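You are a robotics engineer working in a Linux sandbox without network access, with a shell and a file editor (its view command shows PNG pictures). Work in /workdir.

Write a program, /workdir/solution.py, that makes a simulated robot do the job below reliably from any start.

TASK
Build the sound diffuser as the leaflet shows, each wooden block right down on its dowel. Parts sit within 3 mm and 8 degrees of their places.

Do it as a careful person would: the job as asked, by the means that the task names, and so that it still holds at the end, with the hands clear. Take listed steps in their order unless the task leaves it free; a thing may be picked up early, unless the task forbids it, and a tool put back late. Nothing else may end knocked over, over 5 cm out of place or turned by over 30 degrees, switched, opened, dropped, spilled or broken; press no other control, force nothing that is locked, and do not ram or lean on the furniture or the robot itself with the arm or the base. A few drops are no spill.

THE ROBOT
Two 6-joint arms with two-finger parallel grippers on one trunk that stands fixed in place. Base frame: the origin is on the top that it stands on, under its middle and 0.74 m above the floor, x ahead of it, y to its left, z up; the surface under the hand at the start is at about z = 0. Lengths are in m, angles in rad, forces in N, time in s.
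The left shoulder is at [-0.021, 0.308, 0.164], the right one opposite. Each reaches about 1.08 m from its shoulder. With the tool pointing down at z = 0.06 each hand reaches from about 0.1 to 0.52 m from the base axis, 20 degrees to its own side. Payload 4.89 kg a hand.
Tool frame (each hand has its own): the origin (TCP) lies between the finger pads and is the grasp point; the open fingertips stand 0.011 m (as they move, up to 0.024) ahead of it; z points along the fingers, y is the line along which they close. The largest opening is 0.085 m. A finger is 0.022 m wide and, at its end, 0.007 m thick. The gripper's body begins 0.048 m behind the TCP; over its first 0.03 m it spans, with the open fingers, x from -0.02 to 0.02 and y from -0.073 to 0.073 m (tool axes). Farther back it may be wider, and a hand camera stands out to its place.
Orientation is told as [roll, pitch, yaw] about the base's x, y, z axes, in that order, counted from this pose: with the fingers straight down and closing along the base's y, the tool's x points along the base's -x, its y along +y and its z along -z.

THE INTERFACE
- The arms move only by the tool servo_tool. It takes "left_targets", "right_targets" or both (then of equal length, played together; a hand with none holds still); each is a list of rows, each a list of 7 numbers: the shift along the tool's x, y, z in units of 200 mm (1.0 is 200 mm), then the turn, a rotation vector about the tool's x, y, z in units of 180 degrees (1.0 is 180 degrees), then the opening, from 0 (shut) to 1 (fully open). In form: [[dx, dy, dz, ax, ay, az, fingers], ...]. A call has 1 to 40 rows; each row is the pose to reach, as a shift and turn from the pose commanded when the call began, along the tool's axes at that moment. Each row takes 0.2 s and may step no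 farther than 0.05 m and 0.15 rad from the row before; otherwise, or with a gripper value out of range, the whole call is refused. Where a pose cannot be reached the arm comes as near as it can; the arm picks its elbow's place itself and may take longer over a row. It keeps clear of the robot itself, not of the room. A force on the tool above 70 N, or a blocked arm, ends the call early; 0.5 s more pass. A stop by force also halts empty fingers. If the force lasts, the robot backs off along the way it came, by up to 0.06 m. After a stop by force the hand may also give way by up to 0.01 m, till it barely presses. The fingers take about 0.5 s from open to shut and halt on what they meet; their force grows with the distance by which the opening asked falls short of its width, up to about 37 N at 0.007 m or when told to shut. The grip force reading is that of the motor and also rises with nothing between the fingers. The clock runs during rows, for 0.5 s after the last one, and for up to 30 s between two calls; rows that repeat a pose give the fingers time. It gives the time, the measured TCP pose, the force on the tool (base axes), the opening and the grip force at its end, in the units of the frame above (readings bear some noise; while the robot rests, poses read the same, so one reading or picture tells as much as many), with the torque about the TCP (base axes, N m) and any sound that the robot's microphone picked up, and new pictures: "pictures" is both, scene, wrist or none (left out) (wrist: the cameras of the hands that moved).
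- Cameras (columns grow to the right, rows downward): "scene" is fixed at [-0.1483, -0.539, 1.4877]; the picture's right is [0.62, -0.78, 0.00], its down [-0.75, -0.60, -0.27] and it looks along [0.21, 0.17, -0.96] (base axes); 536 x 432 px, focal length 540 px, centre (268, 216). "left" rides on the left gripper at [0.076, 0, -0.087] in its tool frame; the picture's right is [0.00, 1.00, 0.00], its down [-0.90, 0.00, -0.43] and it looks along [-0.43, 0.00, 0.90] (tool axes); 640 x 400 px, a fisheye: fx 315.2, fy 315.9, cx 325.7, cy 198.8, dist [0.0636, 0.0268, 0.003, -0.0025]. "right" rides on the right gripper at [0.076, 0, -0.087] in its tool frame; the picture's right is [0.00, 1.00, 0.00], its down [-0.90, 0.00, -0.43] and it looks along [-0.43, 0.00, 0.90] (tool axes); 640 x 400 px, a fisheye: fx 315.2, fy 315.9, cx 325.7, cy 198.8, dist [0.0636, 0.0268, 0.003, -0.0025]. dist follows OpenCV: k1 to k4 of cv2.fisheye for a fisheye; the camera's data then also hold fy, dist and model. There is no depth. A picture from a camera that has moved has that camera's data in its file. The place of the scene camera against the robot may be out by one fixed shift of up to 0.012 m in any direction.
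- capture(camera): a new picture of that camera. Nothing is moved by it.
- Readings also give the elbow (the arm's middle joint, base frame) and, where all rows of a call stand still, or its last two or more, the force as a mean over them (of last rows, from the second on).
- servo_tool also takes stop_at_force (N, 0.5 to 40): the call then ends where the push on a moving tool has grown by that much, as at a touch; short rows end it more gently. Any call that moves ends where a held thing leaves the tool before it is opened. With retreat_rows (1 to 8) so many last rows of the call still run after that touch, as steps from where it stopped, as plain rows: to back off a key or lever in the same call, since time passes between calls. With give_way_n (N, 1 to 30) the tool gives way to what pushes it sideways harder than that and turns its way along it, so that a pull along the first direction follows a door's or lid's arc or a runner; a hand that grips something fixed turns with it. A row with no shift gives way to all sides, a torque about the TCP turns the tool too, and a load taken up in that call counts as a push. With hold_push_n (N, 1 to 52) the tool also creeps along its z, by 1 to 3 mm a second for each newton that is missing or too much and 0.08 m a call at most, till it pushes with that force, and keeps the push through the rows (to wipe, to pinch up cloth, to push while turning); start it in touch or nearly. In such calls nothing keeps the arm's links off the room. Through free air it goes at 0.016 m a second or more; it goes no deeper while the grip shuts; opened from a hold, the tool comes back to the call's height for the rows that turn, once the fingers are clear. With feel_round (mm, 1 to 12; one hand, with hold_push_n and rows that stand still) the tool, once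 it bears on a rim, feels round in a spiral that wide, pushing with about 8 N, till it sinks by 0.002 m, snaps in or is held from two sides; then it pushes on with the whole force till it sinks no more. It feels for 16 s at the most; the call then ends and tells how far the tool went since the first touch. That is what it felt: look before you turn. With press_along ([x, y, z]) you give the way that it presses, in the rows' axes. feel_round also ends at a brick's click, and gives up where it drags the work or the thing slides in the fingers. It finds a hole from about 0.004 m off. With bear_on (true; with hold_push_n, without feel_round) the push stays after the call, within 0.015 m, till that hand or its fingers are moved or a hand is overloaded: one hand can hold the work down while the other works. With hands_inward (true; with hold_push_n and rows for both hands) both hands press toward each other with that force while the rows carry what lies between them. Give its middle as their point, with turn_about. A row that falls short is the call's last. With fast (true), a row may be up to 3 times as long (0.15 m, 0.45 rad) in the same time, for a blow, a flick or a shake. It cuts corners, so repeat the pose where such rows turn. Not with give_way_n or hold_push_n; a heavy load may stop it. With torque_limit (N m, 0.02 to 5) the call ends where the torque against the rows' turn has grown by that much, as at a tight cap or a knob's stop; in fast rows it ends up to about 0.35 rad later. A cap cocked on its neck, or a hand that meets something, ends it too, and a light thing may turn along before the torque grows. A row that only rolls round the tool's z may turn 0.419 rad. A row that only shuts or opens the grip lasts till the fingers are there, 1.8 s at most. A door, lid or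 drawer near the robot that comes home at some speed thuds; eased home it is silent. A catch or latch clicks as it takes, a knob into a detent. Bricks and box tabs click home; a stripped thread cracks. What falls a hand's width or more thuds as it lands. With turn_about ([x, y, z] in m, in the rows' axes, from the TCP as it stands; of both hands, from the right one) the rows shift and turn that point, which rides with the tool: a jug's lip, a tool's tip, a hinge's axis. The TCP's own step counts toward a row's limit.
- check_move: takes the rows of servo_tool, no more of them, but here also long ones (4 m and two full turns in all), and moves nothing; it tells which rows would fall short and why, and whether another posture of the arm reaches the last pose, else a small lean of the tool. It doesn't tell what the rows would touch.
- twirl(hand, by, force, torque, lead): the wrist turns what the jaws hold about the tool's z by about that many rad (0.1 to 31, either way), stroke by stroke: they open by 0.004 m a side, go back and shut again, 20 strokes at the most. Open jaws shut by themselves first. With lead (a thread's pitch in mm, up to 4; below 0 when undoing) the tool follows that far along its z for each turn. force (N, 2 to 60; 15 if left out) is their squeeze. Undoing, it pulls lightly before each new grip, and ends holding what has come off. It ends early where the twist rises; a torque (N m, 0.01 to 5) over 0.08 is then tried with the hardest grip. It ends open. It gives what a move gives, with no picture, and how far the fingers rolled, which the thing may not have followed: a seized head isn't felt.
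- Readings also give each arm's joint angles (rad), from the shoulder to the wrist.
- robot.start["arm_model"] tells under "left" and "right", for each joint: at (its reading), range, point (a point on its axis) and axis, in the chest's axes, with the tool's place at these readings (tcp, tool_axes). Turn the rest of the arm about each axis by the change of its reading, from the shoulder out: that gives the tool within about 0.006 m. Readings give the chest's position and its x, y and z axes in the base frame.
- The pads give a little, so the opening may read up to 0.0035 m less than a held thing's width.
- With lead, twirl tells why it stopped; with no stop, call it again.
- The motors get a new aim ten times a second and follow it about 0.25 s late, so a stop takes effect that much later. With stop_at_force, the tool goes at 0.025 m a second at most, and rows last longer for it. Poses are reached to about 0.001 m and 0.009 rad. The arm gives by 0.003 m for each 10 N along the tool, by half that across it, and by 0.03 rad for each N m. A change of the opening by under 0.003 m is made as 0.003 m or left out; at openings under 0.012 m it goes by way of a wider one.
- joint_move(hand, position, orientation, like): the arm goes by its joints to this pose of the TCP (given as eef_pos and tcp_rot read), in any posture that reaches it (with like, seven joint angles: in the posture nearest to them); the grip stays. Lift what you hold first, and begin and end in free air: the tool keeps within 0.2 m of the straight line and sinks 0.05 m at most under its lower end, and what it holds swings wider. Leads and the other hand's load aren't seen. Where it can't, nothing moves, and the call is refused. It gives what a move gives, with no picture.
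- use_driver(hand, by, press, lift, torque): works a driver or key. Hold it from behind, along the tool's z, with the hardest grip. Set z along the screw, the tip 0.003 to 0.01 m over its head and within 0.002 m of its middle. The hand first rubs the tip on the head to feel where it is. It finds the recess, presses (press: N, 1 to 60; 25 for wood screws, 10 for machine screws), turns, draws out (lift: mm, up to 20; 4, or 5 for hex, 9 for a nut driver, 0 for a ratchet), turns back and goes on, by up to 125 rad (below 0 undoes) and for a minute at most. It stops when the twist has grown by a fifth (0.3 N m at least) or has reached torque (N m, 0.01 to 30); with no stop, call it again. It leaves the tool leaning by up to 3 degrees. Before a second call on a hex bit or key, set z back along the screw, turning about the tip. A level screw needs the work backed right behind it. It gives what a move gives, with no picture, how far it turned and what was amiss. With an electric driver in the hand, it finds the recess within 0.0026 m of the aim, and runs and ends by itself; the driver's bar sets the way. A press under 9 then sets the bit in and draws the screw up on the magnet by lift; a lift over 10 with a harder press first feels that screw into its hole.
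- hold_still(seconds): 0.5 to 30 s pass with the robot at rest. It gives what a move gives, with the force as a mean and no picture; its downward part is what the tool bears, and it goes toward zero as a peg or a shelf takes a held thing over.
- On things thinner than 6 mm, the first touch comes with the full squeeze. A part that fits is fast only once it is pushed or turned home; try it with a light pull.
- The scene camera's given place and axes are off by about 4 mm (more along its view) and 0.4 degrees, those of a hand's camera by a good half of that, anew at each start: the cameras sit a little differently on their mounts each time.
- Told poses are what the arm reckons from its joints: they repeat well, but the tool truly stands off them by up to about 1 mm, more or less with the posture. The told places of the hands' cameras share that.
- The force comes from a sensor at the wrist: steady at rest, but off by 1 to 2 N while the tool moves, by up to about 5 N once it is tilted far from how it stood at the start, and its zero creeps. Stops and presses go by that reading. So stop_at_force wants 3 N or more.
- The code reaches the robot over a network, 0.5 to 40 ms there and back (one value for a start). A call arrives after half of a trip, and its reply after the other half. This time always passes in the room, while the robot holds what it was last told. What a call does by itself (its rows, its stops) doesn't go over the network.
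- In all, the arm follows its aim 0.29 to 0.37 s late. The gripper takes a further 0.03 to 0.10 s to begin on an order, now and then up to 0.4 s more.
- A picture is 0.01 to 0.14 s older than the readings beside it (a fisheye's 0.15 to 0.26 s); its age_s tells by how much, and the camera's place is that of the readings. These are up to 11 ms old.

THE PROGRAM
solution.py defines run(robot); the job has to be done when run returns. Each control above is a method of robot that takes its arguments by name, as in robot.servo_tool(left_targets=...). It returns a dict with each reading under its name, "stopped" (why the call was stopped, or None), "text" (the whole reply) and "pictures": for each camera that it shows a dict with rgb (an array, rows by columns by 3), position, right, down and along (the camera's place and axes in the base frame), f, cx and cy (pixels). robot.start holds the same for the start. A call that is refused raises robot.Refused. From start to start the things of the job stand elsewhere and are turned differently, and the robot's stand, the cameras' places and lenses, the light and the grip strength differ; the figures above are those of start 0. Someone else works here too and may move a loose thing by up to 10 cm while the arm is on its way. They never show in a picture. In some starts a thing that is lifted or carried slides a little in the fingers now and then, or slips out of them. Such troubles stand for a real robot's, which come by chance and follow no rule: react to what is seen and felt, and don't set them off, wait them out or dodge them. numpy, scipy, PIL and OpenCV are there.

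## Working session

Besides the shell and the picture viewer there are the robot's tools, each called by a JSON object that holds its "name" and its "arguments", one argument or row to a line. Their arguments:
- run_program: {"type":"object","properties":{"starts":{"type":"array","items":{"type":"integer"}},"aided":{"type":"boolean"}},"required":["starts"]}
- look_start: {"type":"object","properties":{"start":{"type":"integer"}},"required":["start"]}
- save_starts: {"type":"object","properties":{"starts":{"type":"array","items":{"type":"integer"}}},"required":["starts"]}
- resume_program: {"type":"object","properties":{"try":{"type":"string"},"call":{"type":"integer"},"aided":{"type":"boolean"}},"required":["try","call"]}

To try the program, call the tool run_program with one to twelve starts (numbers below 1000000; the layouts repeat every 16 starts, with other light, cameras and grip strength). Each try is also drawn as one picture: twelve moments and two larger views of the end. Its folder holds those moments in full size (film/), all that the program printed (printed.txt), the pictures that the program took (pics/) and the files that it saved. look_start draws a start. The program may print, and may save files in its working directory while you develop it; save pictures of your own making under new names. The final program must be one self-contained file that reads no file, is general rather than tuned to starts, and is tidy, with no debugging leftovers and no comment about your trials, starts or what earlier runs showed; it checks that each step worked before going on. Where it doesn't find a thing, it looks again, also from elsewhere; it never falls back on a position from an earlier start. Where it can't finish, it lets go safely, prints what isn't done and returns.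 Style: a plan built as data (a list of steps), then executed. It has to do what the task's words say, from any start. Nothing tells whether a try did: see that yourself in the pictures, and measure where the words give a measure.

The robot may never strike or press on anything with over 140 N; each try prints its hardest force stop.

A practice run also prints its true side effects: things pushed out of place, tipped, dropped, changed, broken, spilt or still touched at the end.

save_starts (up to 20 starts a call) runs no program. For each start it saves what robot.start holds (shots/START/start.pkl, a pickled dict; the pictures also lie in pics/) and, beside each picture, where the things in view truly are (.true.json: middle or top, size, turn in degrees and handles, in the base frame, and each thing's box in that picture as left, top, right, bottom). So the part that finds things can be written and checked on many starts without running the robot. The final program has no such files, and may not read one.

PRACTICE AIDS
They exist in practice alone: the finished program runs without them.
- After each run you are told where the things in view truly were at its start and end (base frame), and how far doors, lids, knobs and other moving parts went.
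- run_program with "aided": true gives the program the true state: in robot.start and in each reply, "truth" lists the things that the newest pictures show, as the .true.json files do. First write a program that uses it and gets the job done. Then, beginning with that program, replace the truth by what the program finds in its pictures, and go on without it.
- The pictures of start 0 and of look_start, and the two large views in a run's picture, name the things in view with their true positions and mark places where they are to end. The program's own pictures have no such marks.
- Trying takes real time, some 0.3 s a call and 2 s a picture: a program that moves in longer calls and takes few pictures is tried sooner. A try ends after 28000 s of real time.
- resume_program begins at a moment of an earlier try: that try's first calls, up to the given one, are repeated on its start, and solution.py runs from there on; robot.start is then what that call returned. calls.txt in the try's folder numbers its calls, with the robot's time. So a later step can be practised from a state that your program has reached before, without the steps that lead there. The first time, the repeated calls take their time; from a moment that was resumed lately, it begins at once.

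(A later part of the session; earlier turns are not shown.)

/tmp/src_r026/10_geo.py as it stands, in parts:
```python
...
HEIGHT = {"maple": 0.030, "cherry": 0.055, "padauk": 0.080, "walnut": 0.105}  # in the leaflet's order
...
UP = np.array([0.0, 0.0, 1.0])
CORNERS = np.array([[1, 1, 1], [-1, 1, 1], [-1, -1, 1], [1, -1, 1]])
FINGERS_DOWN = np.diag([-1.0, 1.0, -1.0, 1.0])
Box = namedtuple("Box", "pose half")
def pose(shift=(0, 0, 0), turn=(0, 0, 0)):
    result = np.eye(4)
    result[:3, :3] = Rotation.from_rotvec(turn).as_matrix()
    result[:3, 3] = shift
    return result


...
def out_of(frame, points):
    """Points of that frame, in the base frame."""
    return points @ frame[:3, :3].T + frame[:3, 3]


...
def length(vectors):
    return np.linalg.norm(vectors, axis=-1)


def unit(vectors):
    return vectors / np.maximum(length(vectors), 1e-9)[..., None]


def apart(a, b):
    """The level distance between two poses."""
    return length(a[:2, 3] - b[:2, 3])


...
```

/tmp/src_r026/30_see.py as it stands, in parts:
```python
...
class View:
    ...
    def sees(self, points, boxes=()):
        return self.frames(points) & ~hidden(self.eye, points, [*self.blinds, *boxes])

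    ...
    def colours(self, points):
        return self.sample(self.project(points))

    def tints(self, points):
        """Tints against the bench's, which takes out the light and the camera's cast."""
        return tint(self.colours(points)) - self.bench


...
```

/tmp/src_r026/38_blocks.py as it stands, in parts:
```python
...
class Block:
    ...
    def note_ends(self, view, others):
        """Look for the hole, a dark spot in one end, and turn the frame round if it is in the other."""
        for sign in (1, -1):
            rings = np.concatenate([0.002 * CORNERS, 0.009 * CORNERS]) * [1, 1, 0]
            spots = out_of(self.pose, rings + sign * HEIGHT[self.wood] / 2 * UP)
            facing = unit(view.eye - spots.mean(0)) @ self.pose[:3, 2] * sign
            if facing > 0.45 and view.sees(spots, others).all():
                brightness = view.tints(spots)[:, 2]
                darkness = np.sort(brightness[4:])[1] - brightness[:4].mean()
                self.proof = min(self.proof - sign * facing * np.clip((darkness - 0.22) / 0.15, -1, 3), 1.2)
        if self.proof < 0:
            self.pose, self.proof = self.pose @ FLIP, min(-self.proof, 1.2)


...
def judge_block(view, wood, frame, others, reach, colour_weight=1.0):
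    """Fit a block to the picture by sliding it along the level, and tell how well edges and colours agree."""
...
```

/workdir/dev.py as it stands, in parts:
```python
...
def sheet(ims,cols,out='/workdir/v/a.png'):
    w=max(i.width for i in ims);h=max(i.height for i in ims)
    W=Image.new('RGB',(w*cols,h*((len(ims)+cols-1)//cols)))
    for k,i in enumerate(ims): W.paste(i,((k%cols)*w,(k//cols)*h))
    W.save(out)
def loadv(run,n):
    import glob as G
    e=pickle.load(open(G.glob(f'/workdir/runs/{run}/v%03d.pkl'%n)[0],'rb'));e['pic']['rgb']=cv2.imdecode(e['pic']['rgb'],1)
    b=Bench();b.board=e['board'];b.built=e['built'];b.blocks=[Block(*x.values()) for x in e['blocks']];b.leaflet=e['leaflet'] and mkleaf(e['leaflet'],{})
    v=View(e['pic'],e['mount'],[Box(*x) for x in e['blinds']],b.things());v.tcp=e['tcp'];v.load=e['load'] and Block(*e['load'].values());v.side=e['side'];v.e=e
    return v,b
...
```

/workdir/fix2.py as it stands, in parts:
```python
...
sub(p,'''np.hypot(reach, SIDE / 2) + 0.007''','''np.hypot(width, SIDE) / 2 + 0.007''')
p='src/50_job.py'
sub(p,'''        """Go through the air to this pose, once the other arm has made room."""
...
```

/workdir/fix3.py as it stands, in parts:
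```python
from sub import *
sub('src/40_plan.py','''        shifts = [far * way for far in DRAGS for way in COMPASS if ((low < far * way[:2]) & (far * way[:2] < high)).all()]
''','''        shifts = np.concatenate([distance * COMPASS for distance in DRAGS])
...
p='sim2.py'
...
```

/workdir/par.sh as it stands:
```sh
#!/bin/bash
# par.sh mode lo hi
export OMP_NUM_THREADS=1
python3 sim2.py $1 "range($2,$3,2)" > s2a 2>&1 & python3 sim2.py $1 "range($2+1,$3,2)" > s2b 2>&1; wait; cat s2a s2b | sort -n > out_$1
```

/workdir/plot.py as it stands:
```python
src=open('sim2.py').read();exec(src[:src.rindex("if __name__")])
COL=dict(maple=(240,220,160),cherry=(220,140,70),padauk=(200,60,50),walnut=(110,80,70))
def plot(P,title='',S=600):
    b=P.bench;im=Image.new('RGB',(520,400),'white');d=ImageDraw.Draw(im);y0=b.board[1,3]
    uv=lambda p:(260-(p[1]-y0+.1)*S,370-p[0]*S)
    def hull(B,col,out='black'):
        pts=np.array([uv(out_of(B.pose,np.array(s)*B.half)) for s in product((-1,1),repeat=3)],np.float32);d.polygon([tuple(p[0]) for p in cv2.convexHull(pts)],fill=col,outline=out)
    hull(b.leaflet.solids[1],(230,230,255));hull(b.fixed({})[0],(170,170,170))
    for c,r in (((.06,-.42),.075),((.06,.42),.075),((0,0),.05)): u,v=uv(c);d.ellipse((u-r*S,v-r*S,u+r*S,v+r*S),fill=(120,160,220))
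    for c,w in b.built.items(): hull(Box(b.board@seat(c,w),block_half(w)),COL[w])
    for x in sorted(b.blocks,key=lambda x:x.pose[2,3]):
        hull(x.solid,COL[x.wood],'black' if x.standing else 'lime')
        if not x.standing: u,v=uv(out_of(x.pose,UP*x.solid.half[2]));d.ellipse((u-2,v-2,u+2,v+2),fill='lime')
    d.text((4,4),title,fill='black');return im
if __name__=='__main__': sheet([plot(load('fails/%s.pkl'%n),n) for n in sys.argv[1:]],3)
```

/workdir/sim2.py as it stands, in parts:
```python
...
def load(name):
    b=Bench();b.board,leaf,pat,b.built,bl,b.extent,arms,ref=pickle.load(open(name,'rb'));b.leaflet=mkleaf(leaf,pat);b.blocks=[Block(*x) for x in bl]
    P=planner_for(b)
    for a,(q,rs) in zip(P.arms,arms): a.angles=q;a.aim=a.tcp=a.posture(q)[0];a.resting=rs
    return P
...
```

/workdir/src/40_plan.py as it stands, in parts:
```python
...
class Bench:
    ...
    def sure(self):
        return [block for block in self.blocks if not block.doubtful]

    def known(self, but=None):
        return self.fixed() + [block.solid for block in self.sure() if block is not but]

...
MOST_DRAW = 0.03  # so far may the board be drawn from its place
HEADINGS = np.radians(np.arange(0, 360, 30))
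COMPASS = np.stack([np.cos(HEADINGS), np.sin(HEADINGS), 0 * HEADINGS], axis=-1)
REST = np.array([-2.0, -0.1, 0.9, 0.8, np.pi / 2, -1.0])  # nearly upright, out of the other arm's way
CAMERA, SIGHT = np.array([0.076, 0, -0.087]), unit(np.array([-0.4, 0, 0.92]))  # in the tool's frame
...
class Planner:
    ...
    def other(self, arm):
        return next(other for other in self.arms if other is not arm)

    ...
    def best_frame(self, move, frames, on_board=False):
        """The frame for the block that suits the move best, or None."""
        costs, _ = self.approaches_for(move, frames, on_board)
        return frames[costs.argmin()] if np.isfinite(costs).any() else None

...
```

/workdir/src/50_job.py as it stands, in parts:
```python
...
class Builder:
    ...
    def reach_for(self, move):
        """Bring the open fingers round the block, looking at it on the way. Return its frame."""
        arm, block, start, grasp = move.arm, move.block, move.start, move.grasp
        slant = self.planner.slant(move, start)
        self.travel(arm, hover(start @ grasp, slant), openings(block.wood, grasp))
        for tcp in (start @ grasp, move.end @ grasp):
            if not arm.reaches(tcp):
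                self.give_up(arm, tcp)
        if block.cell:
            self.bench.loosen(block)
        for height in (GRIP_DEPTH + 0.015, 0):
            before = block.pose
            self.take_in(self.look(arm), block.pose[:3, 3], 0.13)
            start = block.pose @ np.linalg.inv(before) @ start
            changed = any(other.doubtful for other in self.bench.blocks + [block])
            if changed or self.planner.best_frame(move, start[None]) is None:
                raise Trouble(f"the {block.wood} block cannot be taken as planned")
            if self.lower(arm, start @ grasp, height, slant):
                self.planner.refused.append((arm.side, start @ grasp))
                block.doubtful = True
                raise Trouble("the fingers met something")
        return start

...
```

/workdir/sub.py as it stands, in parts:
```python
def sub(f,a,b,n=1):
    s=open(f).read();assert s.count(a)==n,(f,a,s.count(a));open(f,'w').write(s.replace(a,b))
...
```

View /workdir/v/a.png

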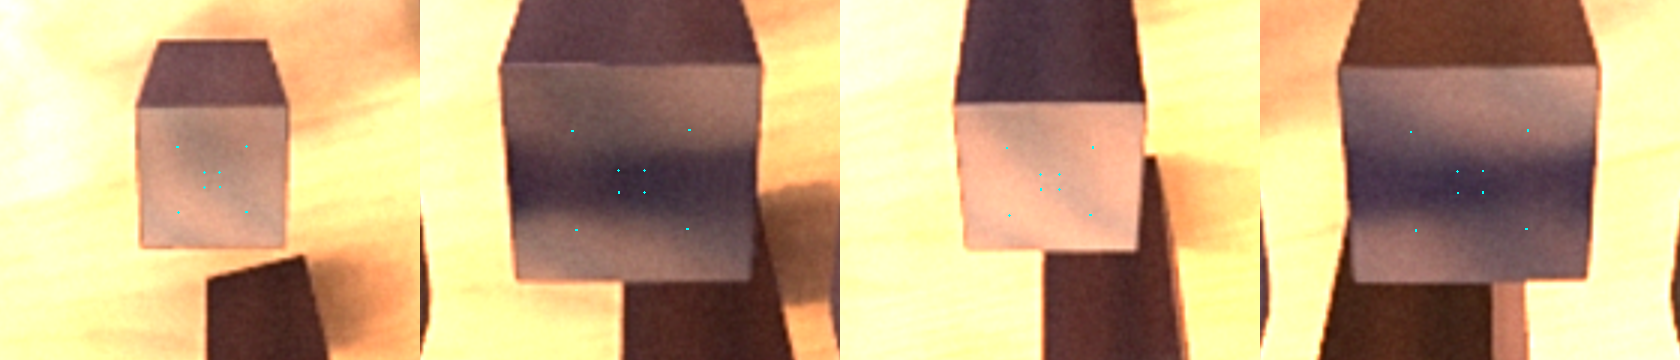

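```bash
cd /workdir; cat > t64.py <<'E'
exec(open('dev.py').read())
import os
R=[]
for d in sorted(glob.glob('runs/02[2357]*')):
    run=d[5:]
    for f in sorted(glob.glob(d+'/v*.pkl'))[14:]:
        n=int(f[-7:-4]);e=pickle.load(open(f,'rb'))
        fallen=[x for x in e['blocks'] if not x['doubtful'] and (x['pose'][2,2]<.99)]
        near=[x for x in e['blocks'] if not x['doubtful'] and length(x['pose'][:2,3]-e['tcp'][:2,3])<.03 and not e['load']]
        if not fallen and not(near and n%2): continue
        v,b=loadv(run,n)
        for x in b.sure():
            if x.standing and length(x.pose[:2,3]-e['tcp'][:2,3])>.03 or apart(x.pose,e['tcp'])>.25: continue
            y=judge_block(v,x.wood,x.pose,b.known(x),.005,.4)
            if y.merit<.45: continue
            for sign in (1,-1):
                sp=out_of(y.pose,np.concatenate([.002*CORNERS,.009*CORNERS,.012*COMPASS])*[1,1,0]+sign*HEIGHT[x.wood]/2*UP)
                facing=unit(v.eye-sp.mean(0))@y.pose[:3,2]*sign
                if facing>.45 and v.sees(sp,b.known(x)).all():
                    g=np.linspace(-.02,.02,40);patch=v.colours(out_of(y.pose,np.stack(np.broadcast_arrays(g,g[:,None],sign*HEIGHT[x.wood]/2),-1)))
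                    R.append((run,n,x.wood,x.standing,facing,y.distance,v.tints(sp)[:,2],patch.astype('uint8')))
pickle.dump(R,open('/tmp/ends.pkl','wb'));print(len(R))
E
time python3 t64.py; cat > t65.py <<'E'
exec(open('dev.py').read())
R=pickle.load(open('/tmp/ends.pkl','rb'))
old=lambda b:np.sort(b[4:8])[1]-b[:4].mean();new=lambda b:np.sort(b[8:])[1]-b[:4].mean()
S=sorted([r for r in R if max(old(r[6]),new(r[6]))>.15],key=lambda r:new(r[6]));print(len(S))
S=S[:150]+S[150::max(1,(len(S)-150)//30)][:30];ims=[]
for r in S:
    im=Image.new('RGB',(80,92));p=r[7].astype(float);im.paste(Image.fromarray(np.clip(p*170/p.mean(-1).max(),0,255).astype('uint8')).resize((76,76)),(0,14));ImageDraw.Draw(im).text((1,1),'%s%s %.2f %.2f'%(r[2][0],'S' if r[3] else '',old(r[6]),new(r[6])),fill='white');ims.append(im)
sheet(ims,18)
E
python3 t65.py
```

```text
1065
95
real	1m50.428s
user	0m57.090s
sys	0m4.191s
```

View /workdir/v/a.png

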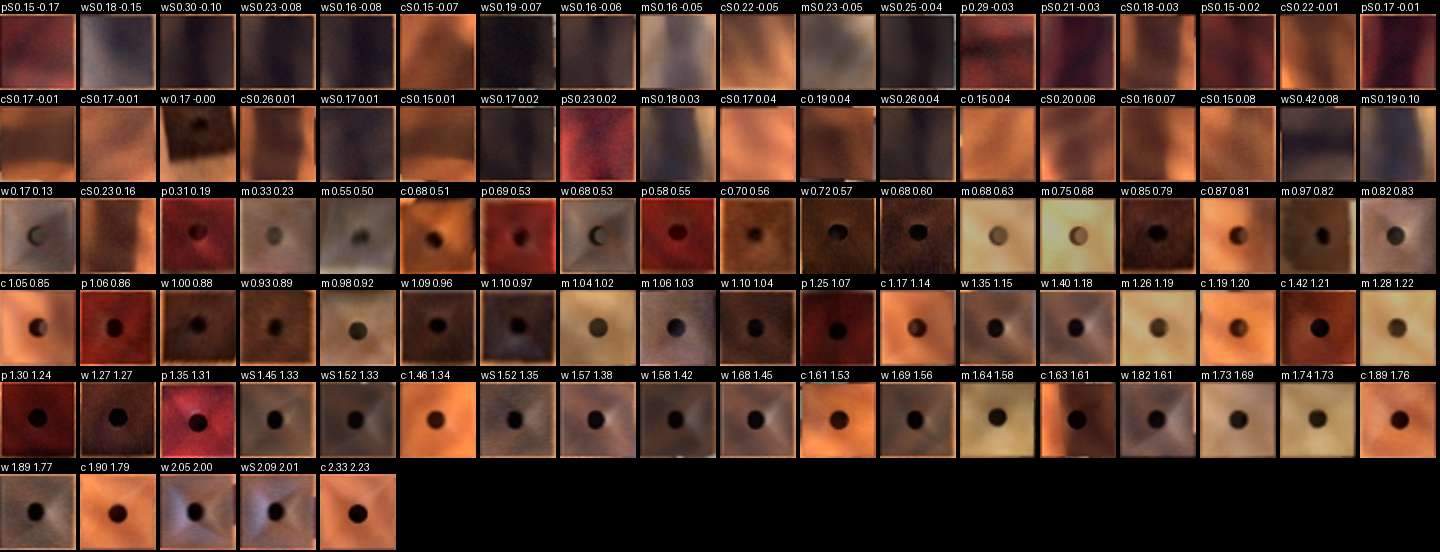

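```bash
cd /workdir; cat > fix4.py <<'E'
from sub import *
sub('src/40_plan.py','''HEADINGS = np.radians(np.arange(0, 360, 30))
COMPASS = np.stack([np.cos(HEADINGS), np.sin(HEADINGS), 0 * HEADINGS], axis=-1)
''','')
sub('src/10_geo.py','''FINGERS_DOWN =''','''HEADINGS = np.radians(np.arange(0, 360, 30))
COMPASS = np.stack([np.cos(HEADINGS), np.sin(HEADINGS), 0 * HEADINGS], axis=-1)
FINGERS_DOWN =''')
sub('src/38_blocks.py','''np.concatenate([0.002 * CORNERS, 0.009 * CORNERS]) * [1, 1, 0]''','''np.concatenate([0.002 * CORNERS, 0.012 * COMPASS]) * [1, 1, 0]''')
sub('src/38_blocks.py','''(darkness - 0.22) / 0.15''','''(darkness - 0.15) / 0.15''')
sub('src/50_job.py','''            changed = any(other.doubtful for other in self.bench.blocks + [block])
            if changed or self.planner.best_frame(move, start[None]) is None:
''','''            changed = any(other.doubtful for other in self.bench.blocks + [block])
            flipped = block.pose[:3, 2] @ before[:3, 2] < 0
            if changed or flipped or self.planner.best_frame(move, start[None]) is None:
''')
E
python3 fix4.py; ./build.sh; python3 unused.py | head -3; cat s2a s2b | cut -c1-50 | wc -l; grep -h BAD s2a s2b
```

```text
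once: ['numpy', 'run']
attrs never read set()
120 0
2
```

```bash
cd /workdir; sleep 570; cat s2a s2b | wc -l; grep -h BAD s2a s2b
```

```text
27
16 L0 BAD  m m m m c> m c c c c c p p p p p w w w w MOVED(w 0.46 -0.17) SLIP(w@ 0.18 -0.40 0.024 z0.00) FAIL walnut (3, 0)
21 L5 BAD  m m SLIP(m@ 0.30 -0.44 0.045 z-0.00) FAIL maple (1, 1)
```

```bash
cd /workdir; while [ ! -f out_shove ]; do sleep 20; done; grep -c ok out_slips out_shove; grep -h BAD out_slips out_shove
```

```text
Still running in the background as job /tmp/bash_jobs.1000/b4a7bd447b22 (pid 9977).
```

```bash
cd /workdir; cat s2a s2b | wc -l; grep -h BAD s2a s2b; python3 plot.py $(grep -h BAD s2a s2b | awk '{print "slips"$1}')
```

```text
52
16 L0 BAD  m m m m c> m c c c c c p p p p p w w w w MOVED(w 0.46 -0.17) SLIP(w@ 0.18 -0.40 0.024 z0.00) FAIL walnut (3, 0)
21 L5 BAD  m m SLIP(m@ 0.30 -0.44 0.045 z-0.00) FAIL maple (1, 1)
51 L3 BAD  BOARDr(30 0 r0.182) m m m m/ MOVED(m 0.09 -0.52) FAIL maple (3, 1)
```

View /workdir/v/a.png

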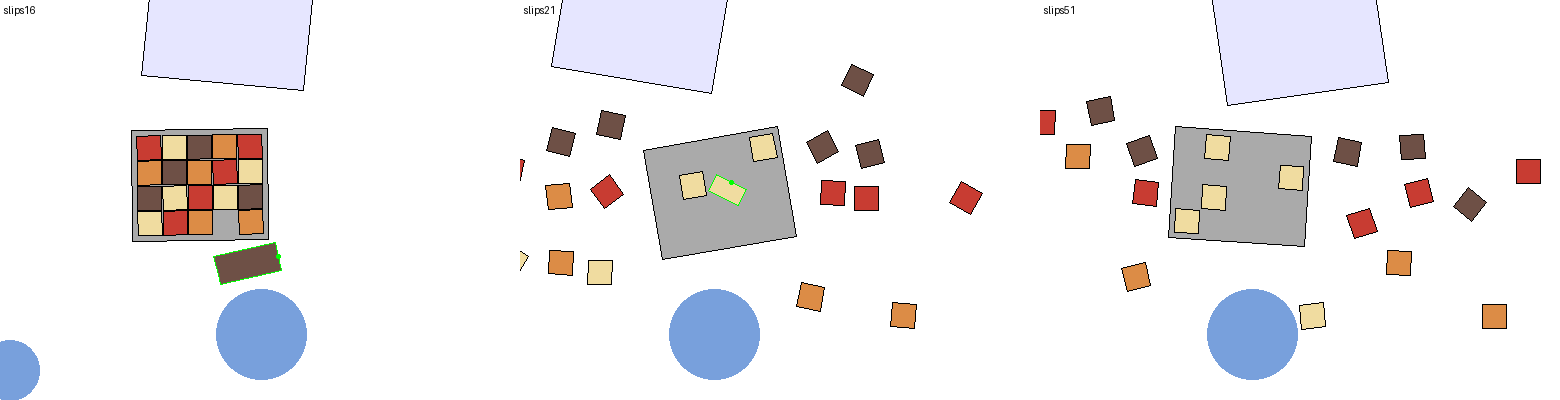

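```bash
cd /workdir; mkdir -p keep; cp fails/slips{0,4,26,16,21,51}.pkl fails/roll{63,23}.pkl keep/; sleep 560; ls out_s*
```

```text
out_slips
```

```bash
cd /workdir; pgrep -af "sim2|par.sh" | head; grep BAD out_slips out_shove; wc -l out_slips out_shove
```

```text
9824 /bin/bash ./par.sh shove 0 32
out_slips:16 L0 BAD  m m m m c> m c c c c c p p p p p w w w w MOVED(w 0.46 -0.17) SLIP(w@ 0.18 -0.40 0.024 z0.00) FAIL walnut (3, 0)
out_slips:21 L5 BAD  m m SLIP(m@ 0.30 -0.44 0.045 z-0.00) FAIL maple (1, 1)
out_slips:51 L3 BAD  BOARDr(30 0 r0.182) m m m m/ MOVED(m 0.09 -0.52) FAIL maple (3, 1)
  64 out_slips
  64 total
wc: out_shove: No such file or directory
```

```bash
cd /workdir; cat par.sh; cat src/10_geo.py src/20_arm.py
```

```text
#!/bin/bash
# par.sh mode lo hi
export OMP_NUM_THREADS=1
python3 sim2.py $1 "range($2,$3,2)" > s2a 2>&1 & python3 sim2.py $1 "range($2+1,$3,2)" > s2b 2>&1; wait; cat s2a s2b | sort -n > out_$1
"""Build the sound diffuser: twenty wooden blocks, each on its dowel, as the leaflet shows.

The hands' cameras find the board, read the leaflet's view from above and find the blocks.
The plan is a list of steps, wood by wood in the leaflet's order; each step is seen to have
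worked before the next begins. Poses are 4 x 4 matrices in the base frame.
"""
from collections import namedtuple
from dataclasses import dataclass
from itertools import product

import cv2
import numpy as np
from scipy import ndimage
from scipy.optimize import least_squares
from scipy.spatial.transform import Rotation

# ------------------------------------------------------------------ the kit

SIDE = 0.040
EASING = 0.0013  # the radius of a block's edges
HEIGHT = {"maple": 0.030, "cherry": 0.055, "padauk": 0.080, "walnut": 0.105}  # in the leaflet's order

# The board's frame: under the middle of the dowels, with the tab toward -y.
PITCH = 0.042
CELLS = list(product(range(5), range(4)))  # (column, row); row 0 lies at the tab
FLOOR = 0.018
DOWEL_TOP = 0.032
CHAMFER = (0.0014, 0.0017)  # wide, high
DOWEL_RADIUS = 0.005
RIM = np.array([0.1135, 0.0925, 0.025])  # half length, half width, top
TAB = np.array([0.08, 0.1085, 0.02])  # half length, outer edge, top

# The leaflet's frame: on the bench under its view from above, x to the reader's right.
PAGE = ((-0.337, 0.0, -0.004), (0.084, 0.30, 0.0))
STAND = ((-0.262, 0.0, -0.15), (0.009, 0.30, 0.0))  # behind the page
PAGE_LEAN = 0.525
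PRINT_HEIGHT = 0.072  # of the printed board's middle, along the page
PRINT_SCALE = 0.514


class Trouble(Exception):
    """Something did not go as planned."""


def first(things):
    """The first of these that is something, or None."""
    return next(filter(None, things), None)


# ------------------------------------------------------------------ geometry

UP = np.array([0.0, 0.0, 1.0])
CORNERS = np.array([[1, 1, 1], [-1, 1, 1], [-1, -1, 1], [1, -1, 1]])
HEADINGS = np.radians(np.arange(0, 360, 30))
COMPASS = np.stack([np.cos(HEADINGS), np.sin(HEADINGS), 0 * HEADINGS], axis=-1)
FINGERS_DOWN = np.diag([-1.0, 1.0, -1.0, 1.0])
Box = namedtuple("Box", "pose half")


def pose(shift=(0, 0, 0), turn=(0, 0, 0)):
    result = np.eye(4)
    result[:3, :3] = Rotation.from_rotvec(turn).as_matrix()
    result[:3, 3] = shift
    return result


def on_table(x, y, yaw, z=0.0):
    return pose((x, y, z), (0, 0, yaw))


def raised(frame, by):
    return pose((0, 0, by)) @ frame


def tool_pose(position, yaw, tilt=0.0):
    """Fingers down, then leant by tilt toward the camera's side."""
    return pose(position, (0, 0, yaw)) @ FINGERS_DOWN @ pose(turn=(0, tilt, 0))


def into(frame, points):
    """Points of the base frame, in that frame."""
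    return (points - frame[:3, 3]) @ frame[:3, :3]


def out_of(frame, points):
    """Points of that frame, in the base frame."""
    return points @ frame[:3, :3].T + frame[:3, 3]


def difference(start, end):
    """The shift and the turn from one pose to another, in the first one's axes."""
    step = np.linalg.inv(start) @ end
    return step[:3, 3], Rotation.from_matrix(step[:3, :3]).as_rotvec()


def yaw_of(frame):
    return np.arctan2(frame[1, 0], frame[0, 0])


def length(vectors):
    return np.linalg.norm(vectors, axis=-1)


def unit(vectors):
    return vectors / np.maximum(length(vectors), 1e-9)[..., None]


def apart(a, b):
    """The level distance between two poses."""
    return length(a[:2, 3] - b[:2, 3])


def box(frame, low, high):
    low, high = np.array(low), np.array(high)
    return Box(frame @ pose((low + high) / 2), abs(high - low) / 2)


def rod_box(start, end, radius):
    """The box round a rod with rounded ends."""
    along = unit(end - start)
    across = unit(np.cross(along, np.eye(3)[np.argmin(abs(along))]))
    frame = pose((start + end) / 2)
    frame[:3, :3] = np.column_stack([across, np.cross(along, across), along])
    return Box(frame, np.array([0, 0, length(end - start) / 2]) + 0.9 * radius)


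def moved(frame, boxes):
    return [Box(frame @ b.pose, b.half) for b in boxes]


def grown(boxes, by):
    return [Box(b.pose, b.half + by) for b in boxes]


def stacked(boxes):
    return np.array([b.pose for b in boxes]).reshape(-1, 4, 4), np.array([b.half for b in boxes]).reshape(-1, 3)


def box_gaps(poses, halves, others):
    """The gap (up to 0.05 m) from each box to the nearest of the others, by separating axes."""
    gaps = np.full(len(poses), 0.05)
    other_poses, other_halves = stacked(others)
    near = point_gaps(poses[:, :3, 3], others) < length(halves)[:, None] + 0.05
    i, j = np.nonzero(near)
    a, b = poses[i, :3, :3].transpose(0, 2, 1), other_poses[j, :3, :3].transpose(0, 2, 1)
    axes = np.concatenate([a, b, unit(np.cross(a[:, :, None], b[:, None]).reshape(-1, 9, 3))], axis=1)
    span = abs(np.einsum("nak,nk->na", axes, poses[i, :3, 3] - other_poses[j, :3, 3]))
    for sides, half in ((a, halves[i]), (b, other_halves[j])):
        span -= np.einsum("nas,ns->na", abs(axes @ sides.transpose(0, 2, 1)), half)
    np.minimum.at(gaps, i, np.where(length(axes) > 0.5, span, -1).max(axis=1))
    return gaps


def point_gaps(points, boxes):
    """The distance from each point to each box."""
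    poses, halves = stacked(boxes)
    local = (points - poses[:, None, :3, 3]) @ poses[:, :3, :3]
    return length(np.maximum(abs(local) - halves[:, None], 0)).T


def rod_gaps(points, rods):
    """The distance from each point to the nearest rod, given as (start, end, radius)."""
    gaps = []
    for start, end, radius in rods:
        axis, offset = (end - start)[..., None, :], points - start[..., None, :]
        along = np.clip((offset * axis).sum(-1) / (axis * axis).sum(-1), 0, 1)
        gaps.append(length(offset - along[..., None] * axis) - radius)
    return np.min(gaps, axis=0)


def ray_depths(eye, rays, boxes):
    """How many times each ray fits between the eye and the first box that it meets."""
    poses, halves = stacked(boxes)
    start = (eye - poses[:, None, :3, 3]) @ poses[:, :3, :3]
    way = rays.reshape(-1, 3) @ poses[:, :3, :3] + 1e-12
    a, b = (-halves[:, None] - start) / way, (halves[:, None] - start) / way
    enter, leave = np.minimum(a, b).max(-1), np.maximum(a, b).min(-1)
    return np.where((enter < leave) & (enter > 0), enter, np.inf).min(0, initial=np.inf).reshape(rays.shape[:-1])


def hidden(eye, points, boxes):
    """Tell for each point whether a box stands between it and the eye."""
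    return ray_depths(eye, points - eye, boxes) < 1


# ------------------------------------------------------------------ the arms

UPPER_ARM, FOREARM, ARM_OFFSET, WRIST, HAND = 0.425, 0.392, 0.134, 0.100, 0.242
FULL_OPENING = 0.085
SHORT = "out of reach"  # the robot's words for a move that falls short
TRUNK = [(np.array([0.0, 0, 0.11]), np.array([-0.17, 0, 0.8]), 0.04),
         (np.array([-0.07, 0, 0.11]), np.array([0.06, 0, 0.11]), 0.03),
         (np.array([0.0, 0, 0.0]), np.array([0.0, 0, 0.06]), 0.05)]
HAND_RODS = [((0, -0.045, -0.043), (0, 0.045, -0.043), 0.02), ((0.03, 0, -0.1), (0.075, 0, -0.09), 0.022),
             ((0, -0.033, -0.02), (0, -0.033, 0.018), 0.021), ((0, 0.033, -0.02), (0, 0.033, 0.018), 0.021)]
LINKS = 7  # so many of an arm's rods come before those of its hand


def fingertip(opening):
    """How far ahead of the TCP the fingertips stand; they swing forward as they close."""
    return np.sqrt(0.0575 ** 2 - (opening / 2 - 0.0057) ** 2) - 0.033


def hand_boxes(opening):
    """The gripper and its camera, in the tool's frame."""
    tool, inner, tip = np.eye(4), opening / 2, fingertip(opening)
    boxes = [box(tool, (-0.04, -0.04, -0.14), (0.04, 0.04, -0.06)),
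             box(tool, (0.04, -0.022, -0.125), (0.103, 0.022, -0.078)),
             box(tool, (-0.065, -0.02, -0.13), (-0.04, 0.02, -0.08))]
    for s in (-1, 1):
        boxes += [box(tool, (-0.011, s * inner, tip - 0.038), (0.011, s * (inner + 0.01), tip)),
                  box(tool, (-0.014, s * inner, tip - 0.04), (0.014, s * (inner + 0.018), tip - 0.024)),
                  box(tool, (-0.02, s * (inner - 0.004), tip - 0.062), (0.02, s * (inner + 0.031), tip - 0.04)),
                  box(tool, (-0.02, 0, -0.1), (0.02, s * 0.071, -0.048))]
    return boxes


def tool_gaps(tcps, carried, obstacles):
    """For each tool pose, the gap between the boxes that ride on the tool and the obstacles."""
    poses, halves = stacked(carried)
    gaps = box_gaps((tcps[:, None] @ poses).reshape(-1, 4, 4), np.tile(halves, (len(tcps), 1)), obstacles)
    return gaps.reshape(len(tcps), len(carried)).min(-1)


class Arm:
    """One arm: its kinematics, its latest readings and the pose that it was last told to take.

    Joint angles are the six that move. The left arm is the mirror image of the right one.
    """

    def __init__(self, robot, side):
        self.robot, self.side = robot, side
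        model = robot.start["arm_model"][side]
        self.base = np.add(model["point"][0], robot.start["chest position"])
        self.ranges = np.delete(model["range"], 2, axis=0)
        self.mirror = np.array([1.0, -1.0 if side == "left" else 1.0, 1.0])
        self.mount = np.eye(4)  # the camera's true pose against the told one
        self.calibrated = self.resting = False
        self.load = None  # the block in the fingers, posed in the tool's frame
        self.perch = None  # while the hand is down among the kit: the pose above to go back to
        self.note(robot.start)
        self.aim, self.opening = self.tcp, FULL_OPENING

    def note(self, reply):
        self.reply = reply
        turn = Rotation.from_euler("xyz", reply[self.side + "_tcp_rot"]).as_rotvec()
        self.tcp = pose(reply[self.side + "_eef_pos"], turn) @ FINGERS_DOWN
        self.angles = np.delete(reply[self.side + "_joint angles"], 2)
        self.width = reply[self.side + "_grip_width"]

    @property
    def holding(self):
        return abs(self.width - SIDE) < 0.004

    def miss(self, tcp):
        return length(self.tcp[:3, 3] - tcp[:3, 3])

    def boxes(self):
        """All that rides on the tool, in its frame."""
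        return hand_boxes(SIDE) + [self.load.solid] if self.load else hand_boxes(self.opening)

    # kinematics, for many poses at once

    def joints_for(self, tcps):
        """The joint angles for each tool pose; not a number where there are none."""
        tcps = np.asarray(tcps)
        x, z = tcps[..., :3, 0] * self.mirror, tcps[..., :3, 2] * self.mirror
        wrist = (tcps[..., :3, 3] - self.base) * self.mirror - HAND * z
        with np.errstate(invalid="ignore"):
            pan = np.arctan2(wrist[..., 1], wrist[..., 0]) - np.arcsin(ARM_OFFSET / length(wrist[..., :2]))
            ahead = np.stack([np.cos(pan), np.sin(pan), 0 * pan], axis=-1)
            aside = np.cross(UP, ahead)
            link = unit(np.cross(z, aside))
            r, h = ((wrist - WRIST * link) * ahead).sum(-1), (wrist - WRIST * link)[..., 2]
            elbow = np.arccos((r * r + h * h - UPPER_ARM ** 2 - FOREARM ** 2) / (2 * UPPER_ARM * FOREARM))
            lift = np.arctan2(r, h) - np.arctan2(FOREARM * np.sin(elbow), UPPER_ARM + FOREARM * np.cos(elbow))
            bend = lift + elbow - np.arctan2(-link[..., 2], (link * ahead).sum(-1))
            roll = np.arctan2((x * np.cross(link, z)).sum(-1), -(x * link).sum(-1))
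            return np.stack([pan, lift, elbow, bend, np.arccos((z * aside).sum(-1)), roll], axis=-1)

    def posture(self, joints):
        """The tool poses, and the links and the hand as rods from the base out, at these joint angles."""
        pan, lift, elbow, bend, swivel, roll = np.moveaxis(joints, -1, 0)[..., None]
        ahead = np.concatenate([np.cos(pan), np.sin(pan), 0 * pan], axis=-1)
        aside = np.cross(UP, ahead)
        link = np.cos(lift + elbow - bend) * ahead - np.sin(lift + elbow - bend) * UP
        z = np.cross(aside, link) * np.sin(swivel) + aside * np.cos(swivel)
        x = np.cross(link, z) * np.sin(roll) - link * np.cos(roll)
        knee = UPPER_ARM * (np.cos(lift) * UP + np.sin(lift) * ahead)
        cuff = knee + FOREARM * (np.cos(lift + elbow) * UP + np.sin(lift + elbow) * ahead)
        wrist = cuff + ARM_OFFSET * aside + WRIST * link
        rods = [(0 * aside - 0.16 * UP, 0 * aside - 0.01 * UP, 0.075),
                (0.04 * aside, 0.145 * aside, 0.058),
                (0.14 * aside - 0.06 * knee, 0.14 * aside + knee, 0.062),
                (knee + 0.027 * aside, knee + 0.147 * aside, 0.055),
                (knee + 0.007 * aside, cuff + 0.007 * aside, 0.038),
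                (cuff - 0.013 * aside, cuff + 0.127 * aside, 0.04),
                (wrist - 0.11 * link, wrist + 0.01 * link, 0.04),
                (wrist - 0.02 * z, wrist + 0.15 * z, 0.04)]
        x, z = x * self.mirror, z * self.mirror
        tcps = np.zeros(joints.shape[:-1] + (4, 4))
        tcps[..., :3, :] = np.stack([x, np.cross(z, x), z, wrist * self.mirror + self.base + HAND * z], axis=-1)
        tcps[..., 3, 3] = 1
        return tcps, [(a * self.mirror + self.base, b * self.mirror + self.base, r) for a, b, r in rods] \
            + [((tcps @ (*a, 1))[..., :3], (tcps @ (*b, 1))[..., :3], r) for a, b, r in HAND_RODS]

    def joints(self):
        """The joint angles at the commanded pose, with whole turns as the arm reads them."""
        joints = self.joints_for(self.aim)
        if np.isnan(joints).any():
            return self.angles
        return joints + 2 * np.pi * np.round((self.angles - joints) / (2 * np.pi))

    def links(self):
        return self.posture(self.joints())[1]

    def body_gaps(self, joints, other_links):
        """For each posture, the room left before the arm meets the robot or a joint's end."""
        rods = self.posture(joints)[1]
        gaps = [np.minimum(joints - self.ranges[:, 0], self.ranges[:, 1] - joints).min(-1) - 0.05,
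                joints[:, 2] - 0.3,
                length(rods[LINKS][0][:, :2] - self.base[:2]) - ARM_OFFSET - 0.02]
        for index, (start, end, radius) in enumerate(rods[2:]):
            points = np.linspace(start, end, 9, axis=1)
            gaps.append(rod_gaps(points, TRUNK).min(-1) - radius)
            gaps.append(rod_gaps(points, other_links).min(-1) - radius - 0.05)
            if index >= 3:
                gaps.append(rod_gaps(points, rods[:3]).min(-1) - radius - (0.035 if index < 5 else 0.011))
        return np.nan_to_num(np.min(gaps, axis=0), nan=-1.0)

    def link_gaps(self, joints, obstacles):
        """For each posture, the gap between the links and the obstacles."""
        gaps = np.full(len(joints), 0.05)
        for start, end, radius in self.posture(joints)[1][1:LINKS + 1]:
            points = np.linspace(start, end, 7, axis=1).reshape(-1, 3)
            gaps = np.minimum(gaps, point_gaps(points, obstacles).min(-1, initial=1).reshape(-1, 7).min(-1) - radius)
        return gaps

    # motion

    def rows(self, tcps, opening):
        steps = [difference(self.aim, tcp) for tcp in tcps]
        return [[*(shift / 0.2), *(turn / np.pi), min(opening / FULL_OPENING, 1)] for shift, turn in steps]

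    def reaches(self, tcp):
        """Ask the robot whether the tool can take this pose."""
        reply = self.robot.check_move(**{self.side + "_targets": self.rows([tcp], self.opening)})
        return "no clear posture" not in reply["text"]

    def follow(self, tcps, opening=None, **options):
        """Go through the poses, one a row. Return why the robot stopped early, if it did."""
        self.opening = self.opening if opening is None else opening
        while tcps:
            rows = self.rows(tcps[:40], self.opening)
            count = next((n for n, row in enumerate(rows) if length(row[3:6]) > 0.8), len(rows))
            path, tcps = [self.aim] + tcps[:count], tcps[count:]
            try:
                self.note(self.robot.servo_tool(**{self.side + "_targets": rows[:count]}, **options))
            except self.robot.Refused as refusal:
                raise Trouble(f"the {self.side} arm refused a move: {refusal}") from None
            if self.reply["stopped"]:
                way = [between for a, b in zip(path, path[1:]) for between in straight(a, b, 0.0003, 0.003)]
                weights = [5, 5, 5, 1, 1, 1]
                self.aim = min(way, key=lambda tcp: length(np.concatenate(difference(tcp, self.tcp)) * weights))
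                return self.reply["stopped"]
            if self.miss(path[-1]) > (0.003 if SHORT in self.reply["text"] else 0.015):
                self.aim = self.tcp
                return SHORT
            self.aim = path[-1]
        return None

    def feel_round(self):
        """Press downward and feel round in a small spiral, till the load sinks."""
        self.follow([self.aim] * 2, hold_push_n=10, feel_round=2.5, press_along=(-self.aim[2, :3]).tolist())
        self.aim, self.perch = self.tcp, raised(self.tcp, self.perch[2, 3] - self.tcp[2, 3])

    def grip(self, opening):
        self.follow([self.aim], opening)

    def picture(self):
        """Let the arm come to rest, take a picture, and learn from the readings where the tool really is."""
        self.follow([self.aim] * 2, pictures="wrist")
        shift, turn = difference(self.aim, self.tcp)
        self.aim = self.aim @ pose(shift, turn if length(turn) > 0.02 else turn / 4)
        return self.reply["pictures"][self.side]


def straight(start, end, step=0.04, turn_step=0.13):
    shift, turn = difference(start, end)
    count = int(max(length(shift) / step, length(turn) / turn_step)) + 1
    return [start @ pose(shift * k / count, turn * k / count) for k in range(1, count + 1)]


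def swing(arm, start, end):
    """The postures, one a row, of an eased straight move of the joints."""
    def eased(count):
        t = np.linspace(0, 1, count + 1)
        return start + (end - start) * (t - 0.5 * np.sin(2 * np.pi * t) / (2 * np.pi))[:, None]

    tcps = arm.posture(eased(40))[0]
    turns = Rotation.from_matrix(tcps[:-1, :3, :3].transpose(0, 2, 1) @ tcps[1:, :3, :3]).magnitude()
    return eased(int(40 * max(length(np.diff(tcps[:, :3, 3], axis=0)).max() / 0.047, turns.max() / 0.142)) + 1)[1:]
```

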